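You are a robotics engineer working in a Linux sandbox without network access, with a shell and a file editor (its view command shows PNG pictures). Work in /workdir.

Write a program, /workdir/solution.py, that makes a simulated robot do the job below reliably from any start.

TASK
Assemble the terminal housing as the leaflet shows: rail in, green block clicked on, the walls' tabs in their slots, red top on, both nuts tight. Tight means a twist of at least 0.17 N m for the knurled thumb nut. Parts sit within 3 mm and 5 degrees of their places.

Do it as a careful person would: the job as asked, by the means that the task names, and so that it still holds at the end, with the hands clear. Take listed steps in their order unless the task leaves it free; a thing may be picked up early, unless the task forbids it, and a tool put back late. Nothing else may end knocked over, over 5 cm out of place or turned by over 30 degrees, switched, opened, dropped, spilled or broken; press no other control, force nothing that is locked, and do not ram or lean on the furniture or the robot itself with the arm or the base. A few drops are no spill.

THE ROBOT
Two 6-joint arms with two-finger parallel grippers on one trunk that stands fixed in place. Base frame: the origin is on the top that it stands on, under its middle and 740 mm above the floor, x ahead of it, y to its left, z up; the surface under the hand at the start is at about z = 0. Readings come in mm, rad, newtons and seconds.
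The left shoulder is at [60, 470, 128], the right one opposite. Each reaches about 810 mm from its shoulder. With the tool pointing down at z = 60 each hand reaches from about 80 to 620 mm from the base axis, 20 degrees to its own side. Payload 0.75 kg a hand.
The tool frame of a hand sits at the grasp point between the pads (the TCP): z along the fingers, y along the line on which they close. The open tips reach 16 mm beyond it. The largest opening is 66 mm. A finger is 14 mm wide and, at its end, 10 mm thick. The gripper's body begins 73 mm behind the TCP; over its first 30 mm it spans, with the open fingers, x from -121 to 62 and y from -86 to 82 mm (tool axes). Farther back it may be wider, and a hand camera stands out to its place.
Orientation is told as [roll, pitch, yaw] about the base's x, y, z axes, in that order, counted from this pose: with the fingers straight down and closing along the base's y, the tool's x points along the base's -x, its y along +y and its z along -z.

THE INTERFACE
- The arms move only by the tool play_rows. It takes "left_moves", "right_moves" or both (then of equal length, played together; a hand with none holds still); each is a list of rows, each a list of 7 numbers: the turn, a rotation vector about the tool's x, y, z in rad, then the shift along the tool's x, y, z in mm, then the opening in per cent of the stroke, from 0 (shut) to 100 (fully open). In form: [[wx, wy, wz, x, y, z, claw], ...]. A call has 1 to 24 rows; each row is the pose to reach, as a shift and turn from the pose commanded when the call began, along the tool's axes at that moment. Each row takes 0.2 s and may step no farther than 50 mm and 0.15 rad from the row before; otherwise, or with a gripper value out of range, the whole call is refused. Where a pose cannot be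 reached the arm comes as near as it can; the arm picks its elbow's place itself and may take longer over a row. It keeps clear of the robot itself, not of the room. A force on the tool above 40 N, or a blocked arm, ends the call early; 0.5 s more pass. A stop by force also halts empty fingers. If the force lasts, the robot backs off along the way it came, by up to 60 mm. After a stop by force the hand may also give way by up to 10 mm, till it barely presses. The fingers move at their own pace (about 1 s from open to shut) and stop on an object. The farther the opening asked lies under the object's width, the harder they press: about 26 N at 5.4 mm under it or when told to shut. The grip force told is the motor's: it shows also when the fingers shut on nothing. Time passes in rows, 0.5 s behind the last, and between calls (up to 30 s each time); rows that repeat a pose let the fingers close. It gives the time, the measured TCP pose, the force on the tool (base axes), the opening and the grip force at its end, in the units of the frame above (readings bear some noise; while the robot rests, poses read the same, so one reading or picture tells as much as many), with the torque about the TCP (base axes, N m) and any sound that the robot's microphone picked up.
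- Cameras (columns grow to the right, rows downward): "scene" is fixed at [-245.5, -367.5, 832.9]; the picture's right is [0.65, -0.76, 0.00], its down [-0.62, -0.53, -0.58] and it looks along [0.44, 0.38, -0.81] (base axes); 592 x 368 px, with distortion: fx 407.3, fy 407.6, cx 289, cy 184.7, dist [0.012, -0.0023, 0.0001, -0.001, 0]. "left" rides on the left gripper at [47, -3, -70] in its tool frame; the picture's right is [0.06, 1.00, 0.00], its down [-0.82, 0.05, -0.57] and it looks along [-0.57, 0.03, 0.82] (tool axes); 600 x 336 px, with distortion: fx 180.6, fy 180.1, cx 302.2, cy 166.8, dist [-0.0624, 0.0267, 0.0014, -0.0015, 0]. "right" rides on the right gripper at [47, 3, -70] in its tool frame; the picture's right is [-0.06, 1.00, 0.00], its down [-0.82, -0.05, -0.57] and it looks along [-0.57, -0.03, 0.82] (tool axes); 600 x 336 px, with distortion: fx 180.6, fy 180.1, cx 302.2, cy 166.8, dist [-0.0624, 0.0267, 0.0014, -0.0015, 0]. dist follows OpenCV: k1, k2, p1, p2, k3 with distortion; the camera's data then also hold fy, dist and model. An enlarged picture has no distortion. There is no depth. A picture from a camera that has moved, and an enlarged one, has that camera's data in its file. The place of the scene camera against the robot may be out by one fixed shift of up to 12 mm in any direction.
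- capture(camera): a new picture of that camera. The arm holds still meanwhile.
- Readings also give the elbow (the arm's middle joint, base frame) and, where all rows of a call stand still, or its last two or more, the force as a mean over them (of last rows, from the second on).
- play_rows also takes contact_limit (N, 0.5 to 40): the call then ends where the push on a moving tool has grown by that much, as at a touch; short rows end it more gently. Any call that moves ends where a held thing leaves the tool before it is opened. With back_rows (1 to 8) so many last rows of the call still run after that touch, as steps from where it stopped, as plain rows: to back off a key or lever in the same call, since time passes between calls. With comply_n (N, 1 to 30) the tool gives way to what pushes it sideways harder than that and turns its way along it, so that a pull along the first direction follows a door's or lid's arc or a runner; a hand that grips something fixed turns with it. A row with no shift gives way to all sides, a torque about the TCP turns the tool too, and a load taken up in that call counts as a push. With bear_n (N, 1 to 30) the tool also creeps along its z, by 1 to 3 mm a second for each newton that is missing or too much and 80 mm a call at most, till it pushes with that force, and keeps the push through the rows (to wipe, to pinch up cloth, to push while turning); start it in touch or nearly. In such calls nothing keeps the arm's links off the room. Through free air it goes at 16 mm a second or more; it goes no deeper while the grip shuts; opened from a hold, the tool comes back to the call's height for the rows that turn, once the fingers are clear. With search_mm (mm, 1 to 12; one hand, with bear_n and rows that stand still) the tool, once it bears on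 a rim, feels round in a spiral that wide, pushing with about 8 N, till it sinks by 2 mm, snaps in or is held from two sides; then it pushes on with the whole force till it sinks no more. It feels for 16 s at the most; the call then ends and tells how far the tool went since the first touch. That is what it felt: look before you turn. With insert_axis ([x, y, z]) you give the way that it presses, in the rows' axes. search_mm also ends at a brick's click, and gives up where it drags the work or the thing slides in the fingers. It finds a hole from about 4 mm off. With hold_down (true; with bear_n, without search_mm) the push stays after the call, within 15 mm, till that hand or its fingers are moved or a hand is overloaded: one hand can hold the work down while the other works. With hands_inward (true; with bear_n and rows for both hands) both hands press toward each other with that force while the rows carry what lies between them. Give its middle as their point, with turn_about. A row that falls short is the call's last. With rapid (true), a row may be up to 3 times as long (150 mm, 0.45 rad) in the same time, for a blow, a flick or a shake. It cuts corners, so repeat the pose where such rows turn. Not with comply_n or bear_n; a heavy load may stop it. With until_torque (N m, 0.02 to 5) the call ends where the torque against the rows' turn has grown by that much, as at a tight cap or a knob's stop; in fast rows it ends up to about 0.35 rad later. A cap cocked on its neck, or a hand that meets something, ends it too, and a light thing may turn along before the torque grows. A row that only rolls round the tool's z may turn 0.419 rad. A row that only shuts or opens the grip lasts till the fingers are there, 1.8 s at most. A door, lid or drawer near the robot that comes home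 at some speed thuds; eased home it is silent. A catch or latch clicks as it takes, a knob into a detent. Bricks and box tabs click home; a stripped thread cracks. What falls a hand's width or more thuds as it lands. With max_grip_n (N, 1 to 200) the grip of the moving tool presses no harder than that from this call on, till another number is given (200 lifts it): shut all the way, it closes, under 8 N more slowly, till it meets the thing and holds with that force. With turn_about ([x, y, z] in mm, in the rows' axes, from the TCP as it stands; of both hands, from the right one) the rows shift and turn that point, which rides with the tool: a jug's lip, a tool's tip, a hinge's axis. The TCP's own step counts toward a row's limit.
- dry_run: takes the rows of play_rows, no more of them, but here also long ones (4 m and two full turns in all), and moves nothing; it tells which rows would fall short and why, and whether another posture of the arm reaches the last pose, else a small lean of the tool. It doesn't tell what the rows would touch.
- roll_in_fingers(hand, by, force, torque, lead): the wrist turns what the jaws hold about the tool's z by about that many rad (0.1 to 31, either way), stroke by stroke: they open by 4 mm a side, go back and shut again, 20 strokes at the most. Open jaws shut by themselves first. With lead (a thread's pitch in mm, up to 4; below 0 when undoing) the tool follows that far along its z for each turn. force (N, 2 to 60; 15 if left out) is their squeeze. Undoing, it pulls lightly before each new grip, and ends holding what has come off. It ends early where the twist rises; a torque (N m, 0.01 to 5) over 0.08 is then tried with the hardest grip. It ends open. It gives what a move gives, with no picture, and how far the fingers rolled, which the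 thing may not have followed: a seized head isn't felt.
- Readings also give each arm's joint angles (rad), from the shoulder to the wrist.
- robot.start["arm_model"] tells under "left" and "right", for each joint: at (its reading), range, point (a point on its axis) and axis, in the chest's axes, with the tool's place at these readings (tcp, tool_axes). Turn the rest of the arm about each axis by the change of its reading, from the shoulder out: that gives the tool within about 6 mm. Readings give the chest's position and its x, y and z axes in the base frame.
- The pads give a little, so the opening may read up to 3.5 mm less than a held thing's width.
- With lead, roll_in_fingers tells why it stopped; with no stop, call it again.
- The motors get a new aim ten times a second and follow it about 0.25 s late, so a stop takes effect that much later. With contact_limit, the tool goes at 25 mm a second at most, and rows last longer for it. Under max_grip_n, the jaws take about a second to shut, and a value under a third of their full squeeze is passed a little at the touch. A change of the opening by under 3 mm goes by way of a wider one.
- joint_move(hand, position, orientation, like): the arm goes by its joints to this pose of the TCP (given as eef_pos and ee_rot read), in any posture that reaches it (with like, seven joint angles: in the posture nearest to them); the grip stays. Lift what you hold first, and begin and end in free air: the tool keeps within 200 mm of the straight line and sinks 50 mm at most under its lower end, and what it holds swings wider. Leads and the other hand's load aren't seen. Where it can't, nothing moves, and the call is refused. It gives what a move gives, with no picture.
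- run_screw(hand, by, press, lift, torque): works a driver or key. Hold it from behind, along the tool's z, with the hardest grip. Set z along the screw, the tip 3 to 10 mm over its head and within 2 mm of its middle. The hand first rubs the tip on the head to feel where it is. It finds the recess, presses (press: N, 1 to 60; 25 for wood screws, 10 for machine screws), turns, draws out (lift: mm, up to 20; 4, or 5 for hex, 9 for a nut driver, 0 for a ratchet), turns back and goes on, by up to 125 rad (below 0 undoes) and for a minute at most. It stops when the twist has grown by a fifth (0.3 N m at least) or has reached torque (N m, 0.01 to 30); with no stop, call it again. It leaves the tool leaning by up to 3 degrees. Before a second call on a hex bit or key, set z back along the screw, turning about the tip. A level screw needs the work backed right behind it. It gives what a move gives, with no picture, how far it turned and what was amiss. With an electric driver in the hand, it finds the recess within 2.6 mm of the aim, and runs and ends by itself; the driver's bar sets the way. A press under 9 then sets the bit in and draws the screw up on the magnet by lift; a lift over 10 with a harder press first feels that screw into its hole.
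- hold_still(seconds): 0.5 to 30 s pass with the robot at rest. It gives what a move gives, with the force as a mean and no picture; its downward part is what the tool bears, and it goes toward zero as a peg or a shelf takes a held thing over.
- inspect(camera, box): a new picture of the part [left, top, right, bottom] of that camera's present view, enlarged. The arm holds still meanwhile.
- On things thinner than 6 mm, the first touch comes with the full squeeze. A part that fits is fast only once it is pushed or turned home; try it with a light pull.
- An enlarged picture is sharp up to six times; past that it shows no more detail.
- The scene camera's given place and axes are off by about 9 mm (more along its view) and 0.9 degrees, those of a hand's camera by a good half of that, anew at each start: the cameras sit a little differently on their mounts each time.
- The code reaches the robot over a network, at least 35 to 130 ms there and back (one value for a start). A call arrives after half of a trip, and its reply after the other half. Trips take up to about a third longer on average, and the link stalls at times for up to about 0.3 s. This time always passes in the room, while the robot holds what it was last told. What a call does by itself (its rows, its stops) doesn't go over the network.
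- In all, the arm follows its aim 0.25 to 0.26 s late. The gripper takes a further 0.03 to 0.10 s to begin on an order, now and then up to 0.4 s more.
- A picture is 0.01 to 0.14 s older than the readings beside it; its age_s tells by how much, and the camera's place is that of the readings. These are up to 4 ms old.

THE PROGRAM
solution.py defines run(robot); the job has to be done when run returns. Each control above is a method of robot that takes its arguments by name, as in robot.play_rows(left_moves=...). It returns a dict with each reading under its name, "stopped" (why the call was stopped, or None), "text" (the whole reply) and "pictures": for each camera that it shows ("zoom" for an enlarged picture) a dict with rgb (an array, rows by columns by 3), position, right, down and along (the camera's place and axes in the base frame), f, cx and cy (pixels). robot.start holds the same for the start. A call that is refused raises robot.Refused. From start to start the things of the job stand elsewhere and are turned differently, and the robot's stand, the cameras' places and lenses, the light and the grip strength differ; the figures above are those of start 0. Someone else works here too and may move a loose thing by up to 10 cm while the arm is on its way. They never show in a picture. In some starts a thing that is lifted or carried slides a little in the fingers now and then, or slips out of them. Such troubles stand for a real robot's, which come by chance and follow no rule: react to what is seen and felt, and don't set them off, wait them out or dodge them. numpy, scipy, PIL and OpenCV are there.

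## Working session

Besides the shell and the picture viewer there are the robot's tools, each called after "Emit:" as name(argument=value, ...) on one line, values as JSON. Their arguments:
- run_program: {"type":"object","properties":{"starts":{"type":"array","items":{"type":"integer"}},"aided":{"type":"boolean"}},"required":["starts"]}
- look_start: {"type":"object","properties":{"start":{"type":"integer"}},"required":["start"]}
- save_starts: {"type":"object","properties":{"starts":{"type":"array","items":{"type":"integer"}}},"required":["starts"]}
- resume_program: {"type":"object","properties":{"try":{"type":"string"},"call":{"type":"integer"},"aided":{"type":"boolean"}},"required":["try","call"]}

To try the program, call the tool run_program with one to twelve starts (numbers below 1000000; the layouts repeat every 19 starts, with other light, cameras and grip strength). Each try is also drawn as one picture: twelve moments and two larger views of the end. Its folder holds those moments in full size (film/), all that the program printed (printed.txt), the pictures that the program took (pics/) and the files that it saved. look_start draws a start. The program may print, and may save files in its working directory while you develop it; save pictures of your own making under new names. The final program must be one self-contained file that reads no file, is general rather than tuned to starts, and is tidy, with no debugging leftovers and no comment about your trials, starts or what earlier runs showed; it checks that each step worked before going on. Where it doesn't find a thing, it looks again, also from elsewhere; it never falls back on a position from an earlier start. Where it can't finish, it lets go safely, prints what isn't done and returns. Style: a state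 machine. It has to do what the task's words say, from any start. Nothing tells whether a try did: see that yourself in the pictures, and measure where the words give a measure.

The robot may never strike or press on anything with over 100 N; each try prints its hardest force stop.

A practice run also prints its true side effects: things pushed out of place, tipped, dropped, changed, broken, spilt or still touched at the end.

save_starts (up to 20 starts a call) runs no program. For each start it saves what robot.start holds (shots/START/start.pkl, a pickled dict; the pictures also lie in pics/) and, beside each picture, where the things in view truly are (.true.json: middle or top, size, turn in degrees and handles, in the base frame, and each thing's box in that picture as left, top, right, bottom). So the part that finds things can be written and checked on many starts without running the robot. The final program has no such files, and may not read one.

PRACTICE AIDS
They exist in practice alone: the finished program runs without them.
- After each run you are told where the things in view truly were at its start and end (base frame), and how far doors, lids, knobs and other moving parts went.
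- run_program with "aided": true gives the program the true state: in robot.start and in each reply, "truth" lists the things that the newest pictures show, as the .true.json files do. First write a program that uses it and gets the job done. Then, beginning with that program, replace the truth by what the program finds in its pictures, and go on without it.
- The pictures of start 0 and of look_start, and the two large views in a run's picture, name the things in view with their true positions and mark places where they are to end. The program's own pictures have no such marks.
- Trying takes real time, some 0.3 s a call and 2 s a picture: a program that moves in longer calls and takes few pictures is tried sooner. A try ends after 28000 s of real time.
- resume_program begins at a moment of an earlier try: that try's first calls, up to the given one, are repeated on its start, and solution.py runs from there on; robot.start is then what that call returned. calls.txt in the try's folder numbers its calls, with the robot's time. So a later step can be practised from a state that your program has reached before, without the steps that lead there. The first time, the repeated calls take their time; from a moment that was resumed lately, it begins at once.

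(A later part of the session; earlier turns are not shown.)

View /workdir/tmp/m0.png

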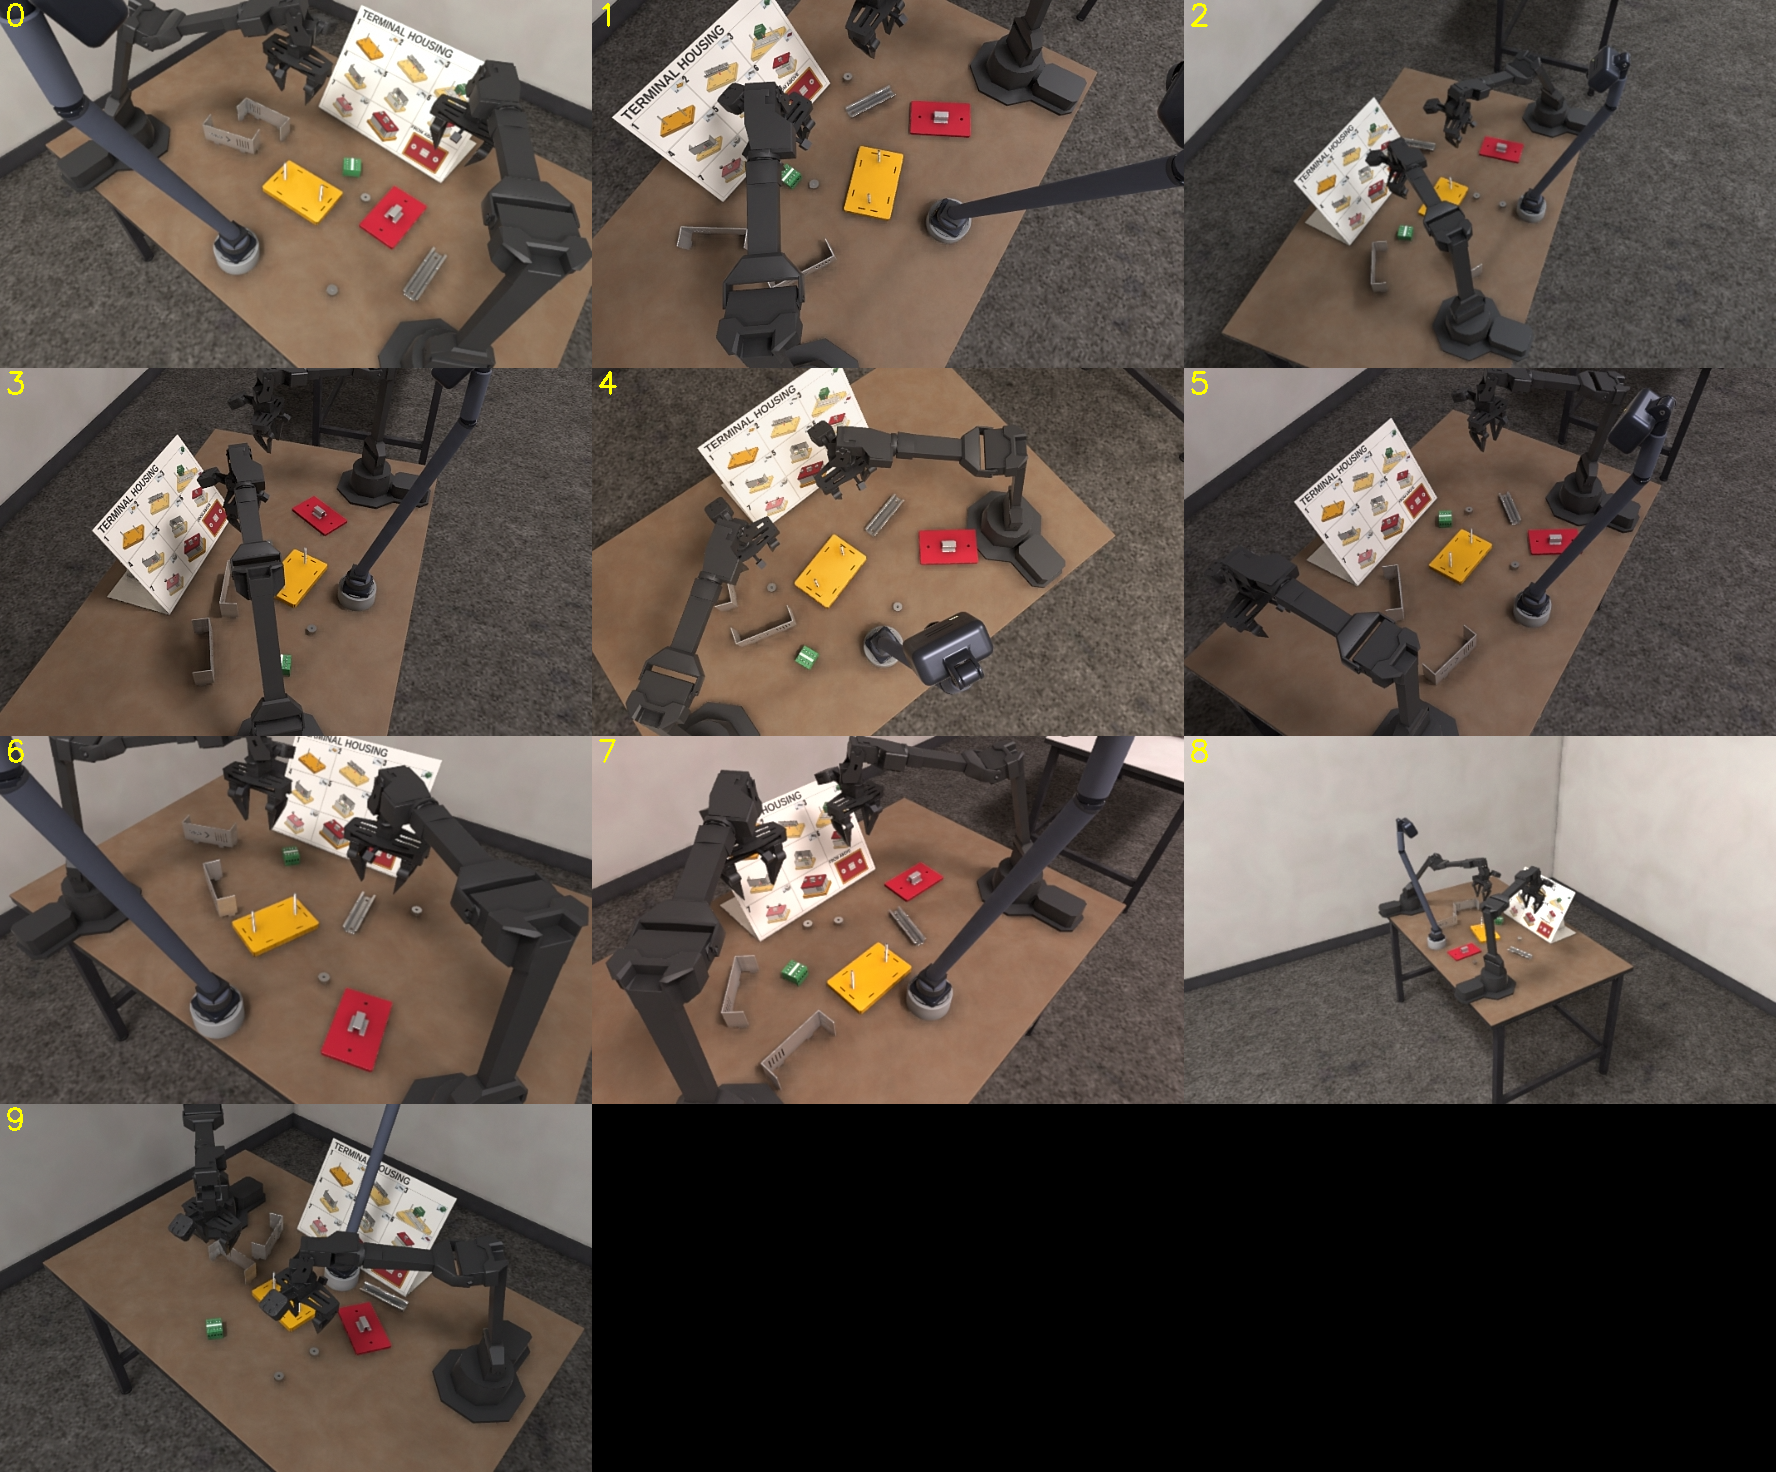

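View /workdir/tmp/m10.png

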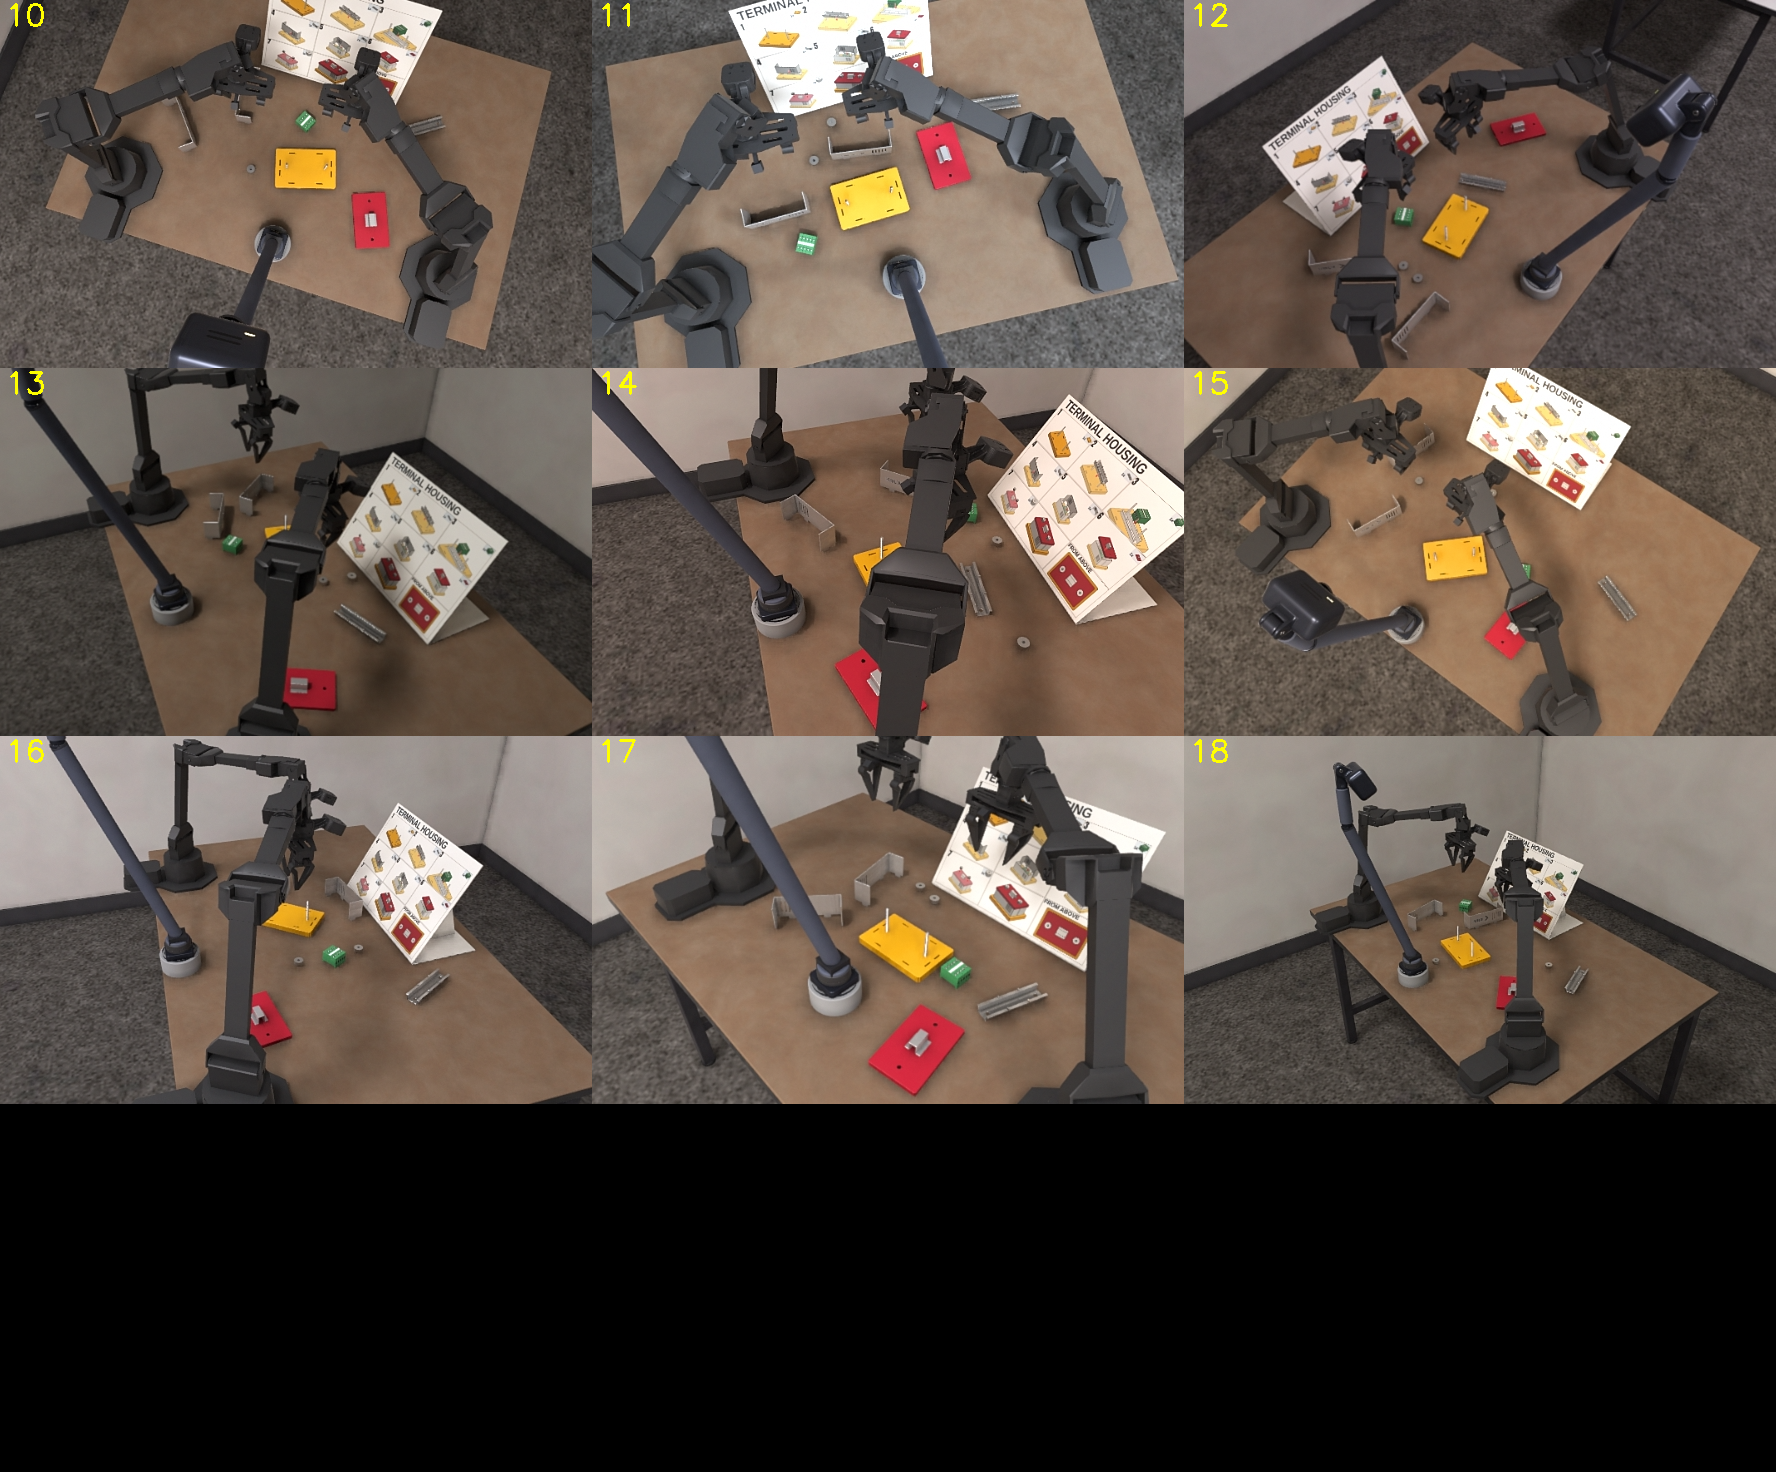

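```bash
cd /workdir; cat > solution.py <<'E'
import numpy as np
def run(robot):
    print([a for a in dir(robot) if not a.startswith('_')])
    r=robot.play_rows(left_moves=[[0,0,0,0,15*i,-6*i,100] for i in range(1,13)],right_moves=[[0,0,0,10*i,-15*i,-10*i,100] for i in range(1,13)])
    print(r['text']); print(r.keys(), r['pictures'].keys())
    r=robot.capture(camera='scene'); print(r['text'], r.keys())
    for t in robot.start['truth'] if isinstance(robot.start['truth'],list) else robot.start['truth']['things']:
        print(t)
    print(r['truth'])
    for b in ([320,0,490,110],[320,60,490,190],[330,20,420,80],[400,40,490,110],[320,55,410,125],[390,90,480,185],[255,155,350,230],[195,90,300,160],[335,150,380,210],[355,180,435,255],[395,240,455,305]):
        r=robot.inspect(camera='scene',box=b)
        p=r['pictures']['zoom']
        print(r['text']); print({k:(v if k!='rgb' else v.shape) for k,v in p.items()})
E
```

```text
(no output)
```

Emit:
run_program(starts=[0], aided=true)

```text
start 0: the program ran to its end; ended at 4 s after 13 calls; force stops 0; side effects: none; picture: runs/003_start0/film.png
truly, at the start (base frame, mm): slotted housing base middle [231.0, -5.0, 40.0], turned -88.0 degrees; top hat rail middle [231.0, -355.0, 10.0], turned 180.0 degrees; bent housing wall middle [242.0, 253.0, 32.0], turned -73.0 degrees; bent housing wall middle [340.0, 225.0, 32.0], turned 96.0 degrees; housing top middle [318.0, -222.0, 15.0], turned 178.0 degrees; terminal block middle [371.0, -60.0, 16.0], turned -147.0 degrees; knurled thumb nut middle [66.0, -220.0, 8.0], turned -99.0 degrees; knurled thumb nut middle [315.0, -141.0, 8.0], turned -92.0 degrees; housing leaflet middle [595.0, -59.0, 133.0], turned -93.0 degrees
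truly, at the end (base frame, mm): slotted housing base middle [231.0, -5.0, 40.0], turned -88.0 degrees; top hat rail middle [231.0, -355.0, 10.0], turned 180.0 degrees; bent housing wall middle [242.0, 253.0, 32.0], turned -73.0 degrees; bent housing wall middle [340.0, 225.0, 32.0], turned 96.0 degrees; housing top middle [318.0, -222.0, 15.0], turned 178.0 degrees; terminal block middle [371.0, -60.0, 16.0], turned -147.0 degrees; knurled thumb nut middle [66.0, -220.0, 8.0], turned -99.0 degrees; knurled thumb nut middle [315.0, -141.0, 8.0], turned -92.0 degrees
4.2, 'cx': -241.1, 'cy': 1026.1, 'age_s': 0.094, 'rgb': (373, 592, 3)}
5.34 times; it has an f, cx and cy of its own
{'position': array([-245.5, -367.5,  832.9]), 'right': array([ 0.6493, -0.7605,  0.    ]), 'down': array([-0.6192, -0.5287, -0.5806]), 'along': array([ 0.4416,  0.377 , -0.8142]), 'f': 2173.4, 'cx': -535.4, 'cy': 770.5, 'age_s': 0.091, 'rgb': (373, 592, 3)}
5.34 times; it has an f, cx and cy of its own
{'position': array([-245.5, -367.5,  832.9]), 'right': array([ 0.6493, -0.7605,  0.    ]), 'down': array([-0.6192, -0.5287, -0.5806]), 'along': array([ 0.4416,  0.377 , -0.8142]), 'f': 2176.0, 'cx': -110.1, 'cy': 691.5, 'age_s': 0.068, 'rgb': (373, 592, 3)}
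3.93 times; it has an f, cx and cy of its own
{'position': array([-245.5, -367.5,  832.9]), 'right': array([ 0.6493, -0.7605,  0.    ]), 'down': array([-0.6192, -0.5287, -0.5806]), 'along': array([ 0.4416,  0.377 , -0.8142]), 'f': 1601.4, 'cx': -277.7, 'cy': 371.8, 'age_s': 0.112, 'rgb': (373, 592, 3)}
4.98 times; it has an f, cx and cy of its own
{'position': array([-245.5, -367.5,  832.9]), 'right': array([ 0.6493, -0.7605,  0.    ]), 'down': array([-0.6192, -0.5287, -0.5806]), 'along': array([ 0.4416,  0.377 , -0.8142]), 'f': 2028.1, 'cx': 228.8, 'cy': 147.7, 'age_s': 0.099, 'rgb': (373, 592, 3)}
5.34 times; it has an f, cx and cy of its own
{'position': array([-245.5, -367.5,  832.9]), 'right': array([ 0.6493, -0.7605,  0.    ]), 'down': array([-0.6192, -0.5287, -0.5806]), 'along': array([ 0.4416,  0.377 , -0.8142]), 'f': 2173.4, 'cx': 516.9, 'cy': 504.7, 'age_s': 0.086, 'rgb': (373, 592, 3)}
6.22 times; it has an f, cx and cy of its own
{'position': array([-245.5, -367.5,  832.9]), 'right': array([ 0.6493, -0.7605,  0.    ]), 'down': array([-0.6192, -0.5287, -0.5806]), 'along': array([ 0.4416,  0.377 , -0.8142]), 'f': 2533.7, 'cx': -130.2, 'cy': 215.6, 'age_s': 0.073, 'rgb': (373, 592, 3)}
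4.98 times; it has an f, cx and cy of its own
{'position': array([-245.5, -367.5,  832.9]), 'right': array([ 0.6493, -0.7605,  0.    ]), 'down': array([-0.6192, -0.5287, -0.5806]), 'along': array([ 0.4416,  0.377 , -0.8142]), 'f': 2030.3, 'cx': -232.4, 'cy': 23.2, 'age_s': 0.06, 'rgb': (373, 592, 3)}
5.75 times; it has an f, cx and cy of its own
{'position': array([-245.5, -367.5,  832.9]), 'right': array([ 0.6493, -0.7605,  0.    ]), 'down': array([-0.6192, -0.5287, -0.5806]), 'along': array([ 0.4416,  0.377 , -0.8142]), 'f': 2341.3, 'cx': -485.3, 'cy': -317.1, 'age_s': 0.103, 'rgb': (373, 592, 3)}
```

```bash
cd /workdir; ls -R runs/003_start0; head -c 5000 runs/003_start0/printed.txt; cat runs/003_start0/calls.txt; cat > tmp/mont.py <<'E'
import sys, cv2, numpy as np, os
out=sys.argv[1]; cols=int(sys.argv[2]); fs=sys.argv[3:]
ims=[]
for f in fs:
    im=cv2.imread(f)
    sc=float(os.environ.get('SC',1))
    if sc!=1: im=cv2.resize(im,None,fx=sc,fy=sc,interpolation=cv2.INTER_AREA if sc<1 else cv2.INTER_CUBIC)
    cv2.putText(im,os.path.basename(f)[:-4],(3,14),0,0.45,(0,255,255),1)
    ims.append(im)
H=max(i.shape[0] for i in ims); W=max(i.shape[1] for i in ims)
rows=(len(ims)+cols-1)//cols
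M=np.zeros((rows*H,cols*W,3),np.uint8)
for k,i in enumerate(ims):
    M[k//cols*H:k//cols*H+i.shape[0],k%cols*W:k%cols*W+i.shape[1]]=i
cv2.imwrite(out,M)
E
python3 tmp/mont.py tmp/a.png 3 runs/003_start0/pics/*zoom*.png
```

```text
runs/003_start0:
calls.txt
film
film.png
pics
printed.txt
solution.py

runs/003_start0/film:
00_0s.png
01_0s.png
02_0s.png
03_3s.png
04_3s.png
05_3s.png
06_3s.png
07_3s.png
08_3s.png
09_4s.png
10_4s.png
11_4s.png

runs/003_start0/pics:
000_left.json
000_left.png
000_right.json
000_right.png
000_scene.json
000_scene.png
002_scene.json
002_scene.png
003_zoom.json
003_zoom.png
004_zoom.json
004_zoom.png
005_zoom.json
005_zoom.png
006_zoom.json
006_zoom.png
007_zoom.json
007_zoom.png
008_zoom.json
008_zoom.png
009_zoom.json
009_zoom.png
010_zoom.json
010_zoom.png
011_zoom.json
011_zoom.png
012_zoom.json
012_zoom.png
013_zoom.json
013_zoom.png
['Refused', 'start']
time: 3.0
left_eef_pos: [283.5, 243.6, 341.2]
left_ee_rot: [0.011, 0.012, -0.007]
left_wrist_force: [5.1, -6.3, 5.2]
left_wrist_torque: [-0.15, -0.04, 0.05]
left_gripper_width: 66.2
left_grasp_force: 0.2
left_joint angles: [0.791, -0.058, 0.0, 1.253, 0.002, 1.962, 0.784]
left_elbow: [89.3, 439.8, 429.5]
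right_eef_pos: [278.3, -453.5, 335.3]
right_ee_rot: [-0.003, 0.033, 0.007]
right_wrist_force: [0.3, 0.7, -5.0]
right_wrist_torque: [0.02, -0.11, -0.1]
right_gripper_width: 66.2
right_grasp_force: 0.1
right_joint angles: [0.075, -0.377, 0.0, 1.587, -0.002, 1.965, 0.068]
right_elbow: [5.3, -471.7, 426.1]
left joints allow a turn about the tool's z of: [3.84, -2.269]
right joints allow a turn about the tool's z of: [2.967, -2.967]
chest position: [0.0, -0.1, 127.9]
chest axes: [[1.0, 0.0, 0.0], [0.0, 1.0, 0.0], [0.0, 0.0, 1.0]]
dict_keys(['stopped', 'text', 'time', 'left_eef_pos', 'left_ee_rot', 'left_wrist_force', 'left_wrist_torque', 'left_gripper_width', 'left_grasp_force', 'left_joint angles', 'left_elbow', 'right_eef_pos', 'right_ee_rot', 'right_wrist_force', 'right_wrist_torque', 'right_gripper_width', 'right_grasp_force', 'right_joint angles', 'right_elbow', "left joints allow a turn about the tool's z of", "right joints allow a turn about the tool's z of", 'chest position', 'chest axes', 'truth', 'pictures']) dict_keys([])
taken dict_keys(['stopped', 'text', 'taken', 'truth', 'pictures'])
{'name': 'slotted housing base', 'centre': [231.0, -5.0, 40.0], 'size': [174.0, 114.0, 80.0], 'yaw': -88.0, 'tilt': 0, 'foot_top_z': [0.0, 80.0]}
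{'name': 'top hat rail', 'centre': [231.0, -355.0, 10.0], 'size': [136.0, 35.0, 19.0], 'yaw': 180.0, 'tilt': 0, 'foot_top_z': [0.0, 19.0]}
{'name': 'bent housing wall', 'centre': [242.0, 253.0, 32.0], 'size': [150.0, 44.0, 63.0], 'yaw': -73.0, 'tilt': 0, 'foot_top_z': [0.0, 63.0]}
{'name': 'bent housing wall', 'centre': [340.0, 225.0, 32.0], 'size': [150.0, 44.0, 63.0], 'yaw': 96.0, 'tilt': 0, 'foot_top_z': [0.0, 63.0]}
{'name': 'housing top', 'centre': [318.0, -222.0, 15.0], 'size': [157.0, 97.0, 30.0], 'yaw': 178.0, 'tilt': 0, 'foot_top_z': [0.0, 30.0]}
{'name': 'terminal block', 'centre': [371.0, -60.0, 16.0], 'size': [40.0, 44.0, 31.0], 'yaw': -147.0, 'tilt': 0, 'foot_top_z': [0.0, 31.0]}
{'name': 'knurled thumb nut', 'centre': [66.0, -220.0, 8.0], 'size': [24.0, 24.0, 15.0], 'yaw': -99.0, 'tilt': 0, 'foot_top_z': [0.0, 15.0]}
{'name': 'knurled thumb nut', 'centre': [315.0, -141.0, 8.0], 'size': [24.0, 24.0, 15.0], 'yaw': -92.0, 'tilt': 0, 'foot_top_z': [0.0, 15.0]}
{'name': 'housing leaflet', 'centre': [595.0, -59.0, 133.0], 'size': [420.0, 193.0, 265.0], 'yaw': -93.0, 'tilt': 0, 'foot_top_z': [0.0, 265.0]}
[{'name': 'slotted housing base', 'centre': [231.0, -5.0, 40.0], 'size': [174.0, 114.0, 80.0], 'yaw': -88.0, 'tilt': 0, 'foot_top_z': [0.0, 80.0]}, {'name': 'top hat rail', 'centre': [231.0, -355.0, 10.0], 'size': [136.0, 35.0, 19.0], 'yaw': 180.0, 'tilt': 0, 'foot_top_z': [0.0, 19.0]}, {'name': 'bent housing wall', 'centre': [242.0, 253.0, 32.0], 'size': [150.0, 44.0, 63.0], 'yaw': -73.0, 'tilt': 0, 'foot_top_z': [0.0, 63.0]}, {'name': 'bent housing wall', 'centre': [340.0, 225.0, 32.0], 'size': [150.0, 44.0, 63.0], 'yaw': 96.0, 'tilt': 0, 'foot_top_z': [0.0, 63.0]}, {'name': 'housing top', 'centre': [318.0, -222.0, 15.0], 'size': [157.0, 97.0, 30.0], 'yaw': 178.0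, 'tilt': 0, 'foot_top_z': [0.0, 30.0]}, {'name': 'terminal block', 'centre': [371.0, -60.0, 16.0], 'size': [40.0, 44.0, 31.0], 'yaw': -147.0, 'tilt': 0, 'foot_top_z': [0.0, 31.0]}, {'name': 'knurled thumb nut', 'centre': [66.0, -220.0, 8.0], 'size': [24.0, 24.0, 15.0], 'yaw': -99.0, 'tilt': 0, 'foot_top_z': [0.0, 15.0]}, {'name': 'knurled thumb nut', 'centre': [315.0, -141.0, 8.0], 'size': [24.0, 24.0, 15.0], 'yaw': -92.0, 'tilt': 0, 'foot_top_z': [0.0, 15.0]}]
3.40 times; it has an f, cx and cy of its own
{'position': array([-245.5, -367.5,  832.9]), 'right': array([ 0.6493, -0.7605,  0.    ]), 'down': array([-0.6192, -0.5287, -0.5806]), 'along': array([ 0.4416,  0.377 , -0.8142]), 'f': 1385.5, 'cx': -98.1, 'cy': 626.4, 'age_s': 0.073, 'rgb': (373, 592, 3)}
2.88 times; it has an f, cx and cy of its own
{'position': array([-245.5, -367.5,  832.9]), 'right': array([ 0.6493, -0.7605,  0.    ]), 'down': array([-0.6192, -0.5287, -0.5806]), 'along': array([ 0.4416,  0.377 , -0.8142]), 'f': 1171.4, 'cx': -37.3, 'cy': 358.0, 'age_s': 0.117, 'rgb': (373, 592, 3)}
6.25 times; it has an f, cx and cy of its own
{'position': array([-245.5, -367.5,  832.9]), 'right': array([ 0.6493, -0.7605,  0.    ]), 'down': array([-0.6192, -0.5287, -0.5806]), 'along': array([ 0.4416,  0.377 , -0.8142]), 'f': 2544.2, 'cx': -241.1, 'cy': 1026.1, 'age_s': 0.094, 'rgb': (373, 592, 3)}
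5.34 times; it has an f, cx and cy of its own
{'position': array([-245.5, -367.5,  832.9]), 'right': array([ 0.6493, -0.7605,  0.    ]), 'down': array([-0.6192, -0.5287, -0.5806]), 'along': array([ 0.4416,  0.377 , -0.8142]), 'f': 2173.1 3.0 s play_rows
2 3.1 s capture
3 3.2 s inspect
4 3.4 s inspect
5 3.5 s inspect
6 3.6 s inspect
7 3.7 s inspect
8 3.8 s inspect
9 3.9 s inspect
10 4.1 s inspect
11 4.2 s inspect
12 4.3 s inspect
13 4.4 s inspect
```

View /workdir/tmp/a.png

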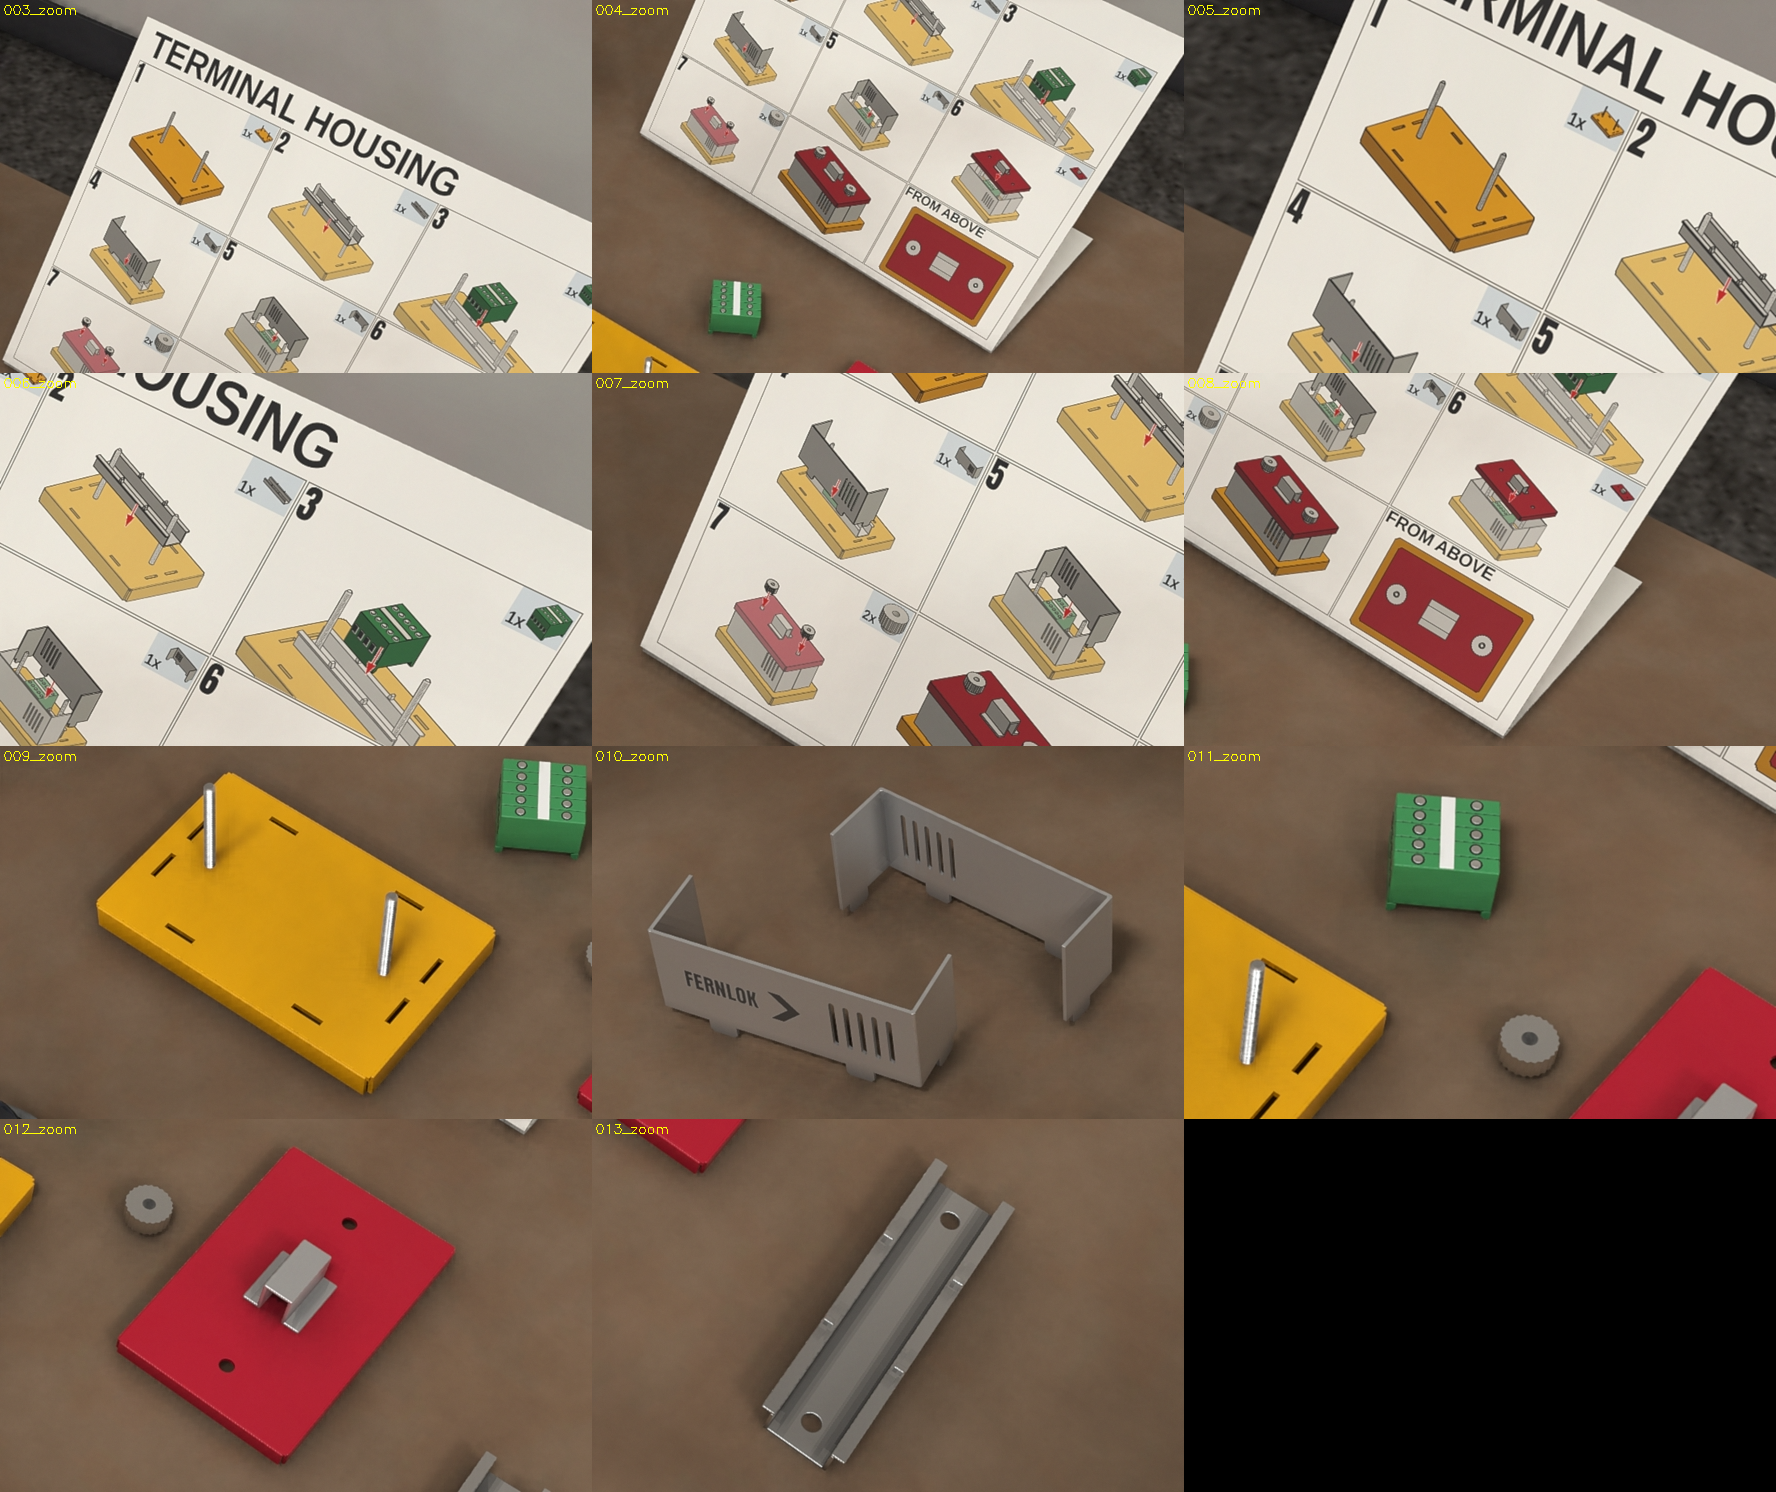

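```bash
cd /workdir; mkdir -p dev; cat > dev/base0.py <<'E'
import numpy as np, pickle, time, os, sys
from scipy.spatial.transform import Rotation as Rot
R0=np.diag([-1.,1,-1])
def pose(p,rpy):
    T=np.eye(4); T[:3,:3]=Rot.from_euler('xyz',rpy).as_matrix()@R0; T[:3,3]=p; return T
def rpy(T): return Rot.from_matrix(T[:3,:3]@R0).as_euler('xyz')
class Dev:
    def __init__(s,robot):
        s.r=robot; s.last=robot.start; s.cmd={}; s.open={'left':100,'right':100}; s.log=[]
    def read(s,h): return pose(s.last[h+'_eef_pos'],s.last[h+'_ee_rot'])
    def rec(s,kind,r,**k):
        s.log.append(dict(kind=kind,reply={a:b for a,b in r.items()},cmd={h:c.copy() for h,c in s.cmd.items()},**k))
    def jm(s,h,T):
        r=s.r.joint_move(hand=h,position=T[:3,3].tolist(),orientation=rpy(T).tolist())
        s.cmd[h]=T.copy(); s.last=r; s.rec('jm',r,hand=h); return r
    def go(s,h,T,op=None,step=30,rstep=0.12,hold=0,**k):
        if op is not None: s.open[h]=op
        while True:
            D=np.linalg.inv(s.cmd[h])@T; w=Rot.from_matrix(D[:3,:3]).as_rotvec(); t=D[:3,3]
            n=max(1,int(np.ceil(max(np.linalg.norm(w)/rstep,np.linalg.norm(t)/step))))
            m=min(n,24-hold)
            rows=[list(w*i/n)+list(t*i/n)+[s.open[h]] for i in range(1,m+1)]
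            if m==n: rows+=[rows[-1]]*hold
            r=s.r.play_rows(**{h+'_moves':rows},**k)
            D=np.eye(4); D[:3,:3]=Rot.from_rotvec(w*m/n).as_matrix(); D[:3,3]=t*m/n
            s.cmd[h]=s.cmd[h]@D; s.last=r; s.rec('go',r,hand=h)
            if r['stopped']: print('STOPPED',r['stopped'],r['text']); return r
            if m==n: return r
    def shot(s,h,box=None,tag=''):
        r=s.r.capture(camera=h) if box is None else s.r.inspect(camera=h,box=[int(b) for b in box])
        s.rec('pic',r,hand=h,tag=tag,state=dict(s.last),box=box); return list(r['pictures'].values())[0]
    def save(s,n='log.pkl'): pickle.dump(dict(start=s.r.start,log=s.log),open(n,'wb'))
E
cat dev/base0.py > solution.py; cat >> solution.py <<'E'
def run(robot):
    print(os.getcwd(), os.cpu_count(), os.path.exists('/workdir/dev'))
    d=Dev(robot)
    t0=time.time()
    print(robot.dry_run(left_moves=[[0,0,0,0,-500,0,100]])['text'])
    r=robot.dry_run(left_moves=[[0,0,0,0,-50,0,100],[0,0,0,0,-100,0,100],[0,0,0,0,-200,0,100]]); print(r)
    print(robot.dry_run(right_moves=[[0,0,0,0,0,0,100]]))
    for h,p in (('right',[280,-400,250]),('left',[280,200,250])):
        r=d.jm(h,pose(p,[0,0,0])); print(r['text'])
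    print('t',time.time()-t0)
    def show(h): 
        e=d.read(h); c=d.cmd[h]; print(np.round(c[:3,3],1),np.round(e[:3,3]-c[:3,3],1),np.round(rpy(e)-rpy(c),3),d.last[h+'_joint angles'],d.last[h+'_wrist_force'],d.last[h+'_elbow'],d.last['time'])
    for i in range(3):
        d.last=robot.hold_still(seconds=2); d.rec('hold',d.last,hand='left'); show('left')
    p=np.array([250,0,180.])
    d.go('left',pose(p,[0,0,0])); show('left')
    for ax in range(3):
        for sg in [1]*8+[-1]*16+[1]*8:
            p[ax]+=sg*1.5
            d.go('left',pose(p,[0,0,0])); show('left')
        print()
    print('t',time.time()-t0)
    d.shot('left'); 
    z=d.shot('left',[0,0,600,336]); print({k:(v if k!='rgb' else v.shape) for k,v in z.items()})
    z=d.shot('left',[150,0,450,168]); print({k:(v if k!='rgb' else v.shape) for k,v in z.items()})
    z=d.shot('left',[250,0,350,300]); print({k:(v if k!='rgb' else v.shape) for k,v in z.items()})
    print('t',time.time()-t0)
    d.save()
E
```

```text
(no output)
```

Emit:
run_program(starts=[0], aided=true)

```text
start 0: the program ran to its end; ended at 93 s after 109 calls; force stops 0; side effects: none; picture: runs/004_start0/film.png
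truly, at the start (base frame, mm): slotted housing base middle [231.0, -5.0, 40.0], turned -88.0 degrees; top hat rail middle [231.0, -355.0, 10.0], turned 180.0 degrees; bent housing wall middle [242.0, 253.0, 32.0], turned -73.0 degrees; bent housing wall middle [340.0, 225.0, 32.0], turned 96.0 degrees; housing top middle [318.0, -222.0, 15.0], turned 178.0 degrees; terminal block middle [371.0, -60.0, 16.0], turned -147.0 degrees; knurled thumb nut middle [66.0, -220.0, 8.0], turned -99.0 degrees; knurled thumb nut middle [315.0, -141.0, 8.0], turned -92.0 degrees; housing leaflet middle [595.0, -59.0, 133.0], turned -93.0 degrees
truly, at the end (base frame, mm): slotted housing base middle [231.0, -5.0, 40.0], turned -88.0 degrees; top hat rail middle [231.0, -355.0, 10.0], turned 180.0 degrees; bent housing wall middle [242.0, 253.0, 32.0], turned -73.0 degrees; bent housing wall middle [340.0, 225.0, 32.0], turned 96.0 degrees; housing top middle [318.0, -222.0, 15.0], turned 178.0 degrees; terminal block middle [371.0, -60.0, 16.0], turned -147.0 degrees; knurled thumb nut middle [66.0, -220.0, 8.0], turned -99.0 degrees; knurled thumb nut middle [315.0, -141.0, 8.0], turned -92.0 degrees; housing leaflet middle [595.0, -59.0, 133.0], turned -93.0 degrees
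 2.3] [140.2, 269.2, 346.7] 83.3
[250.   0. 171.] [ -0.3  -0.9 -15.6] [ 0.031  0.012 -0.002] [1.189, 0.581, 0.0, 0.958, 0.0, 1.635, 1.185] [5.1, -11.5, 3.1] [140.2, 269.2, 346.7] 84.1
[250.    0.  169.5] [ -0.6  -0.4 -17.3] [ 0.033  0.014 -0.002] [1.189, 0.581, 0.0, 0.969, 0.0, 1.628, 1.185] [4.8, -11.4, 2.6] [140.2, 269.2, 346.7] 85.0
[250.   0. 168.] [ -0.5  -0.6 -17. ] [ 0.033  0.012 -0.002] [1.189, 0.581, 0.0, 0.974, 0.0, 1.621, 1.185] [4.0, -11.8, 2.0] [140.2, 269.2, 346.7] 85.8
[250.    0.  169.5] [ -0.6  -0.4 -18.5] [ 0.033  0.014 -0.002] [1.187, 0.581, 0.0, 0.974, 0.0, 1.621, 1.185] [2.4, -8.8, 0.8] [140.2, 269.2, 346.7] 86.6
[250.   0. 171.] [ -0.9   1.  -19.6] [ 0.04   0.016 -0.002] [1.187, 0.581, 0.0, 0.974, 0.0, 1.628, 1.185] [0.9, -1.8, -1.6] [140.2, 269.2, 346.7] 87.4
[250.    0.  172.5] [ -1.1   1.6 -20.9] [ 0.044  0.017 -0.002] [1.187, 0.581, 0.0, 0.974, 0.0, 1.634, 1.185] [-0.5, -0.1, -3.2] [140.2, 269.2, 346.7] 88.2
[250.   0. 174.] [ -1.2   2.  -22.1] [ 0.045  0.017 -0.002] [1.187, 0.579, 0.0, 0.974, 0.0, 1.635, 1.185] [0.3, -1.8, -3.4] [140.2, 269.2, 346.7] 89.0
[250.    0.  175.5] [ -1.1   1.5 -20.2] [ 0.042  0.016 -0.002] [1.187, 0.579, 0.0, 0.963, 0.0, 1.642, 1.185] [-1.6, 2.8, -3.5] [140.2, 269.2, 346.7] 89.8
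[250.   0. 177.] [ -1.1   1.3 -20.1] [ 0.04   0.016 -0.002] [1.187, 0.579, 0.0, 0.958, 0.0, 1.648, 1.183] [-1.7, 2.9, -3.5] [140.2, 269.2, 346.7] 90.8
[250.    0.  178.5] [ -1.    1.5 -19.5] [ 0.04   0.016 -0.002] [1.187, 0.579, 0.0, 0.953, 0.0, 1.655, 1.183] [-1.0, 4.0, -3.7] [140.0, 270.2, 344.2] 91.6
[250.   0. 180.] [ -0.7   1.2 -18.1] [ 0.038  0.016 -0.002] [1.187, 0.579, 0.0, 0.942, 0.0, 1.662, 1.183] [-2.8, 3.8, -4.1] [138.7, 271.5, 344.7] 92.4

t 89.38359808921814
{'position': array([202.2,  -3.2, 231.8]), 'right': array([-0.0567,  0.9976,  0.0389]), 'down': array([0.8254, 0.0249, 0.5639]), 'along': array([ 0.5616,  0.0641, -0.8249]), 'f': 171.7, 'cx': 300.0, 'cy': 165.4, 'age_s': 0.035, 'rgb': (332, 600, 3)}
{'position': array([202.2,  -3.2, 231.8]), 'right': array([-0.0567,  0.9976,  0.0388]), 'down': array([0.8254, 0.0249, 0.5639]), 'along': array([ 0.5616,  0.0641, -0.8249]), 'f': 342.2, 'cx': 302.9, 'cy': 329.6, 'age_s': 0.036, 'rgb': (332, 600, 3)}
{'position': array([202.2,  -3.2, 231.8]), 'right': array([-0.0567,  0.9976,  0.0387]), 'down': array([0.8254, 0.0249, 0.564 ]), 'along': array([ 0.5617,  0.064 , -0.8249]), 'f': 192.4, 'cx': 302.1, 'cy': 185.6, 'age_s': 0.023, 'rgb': (332, 600, 3)}
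t 93.51245188713074
```

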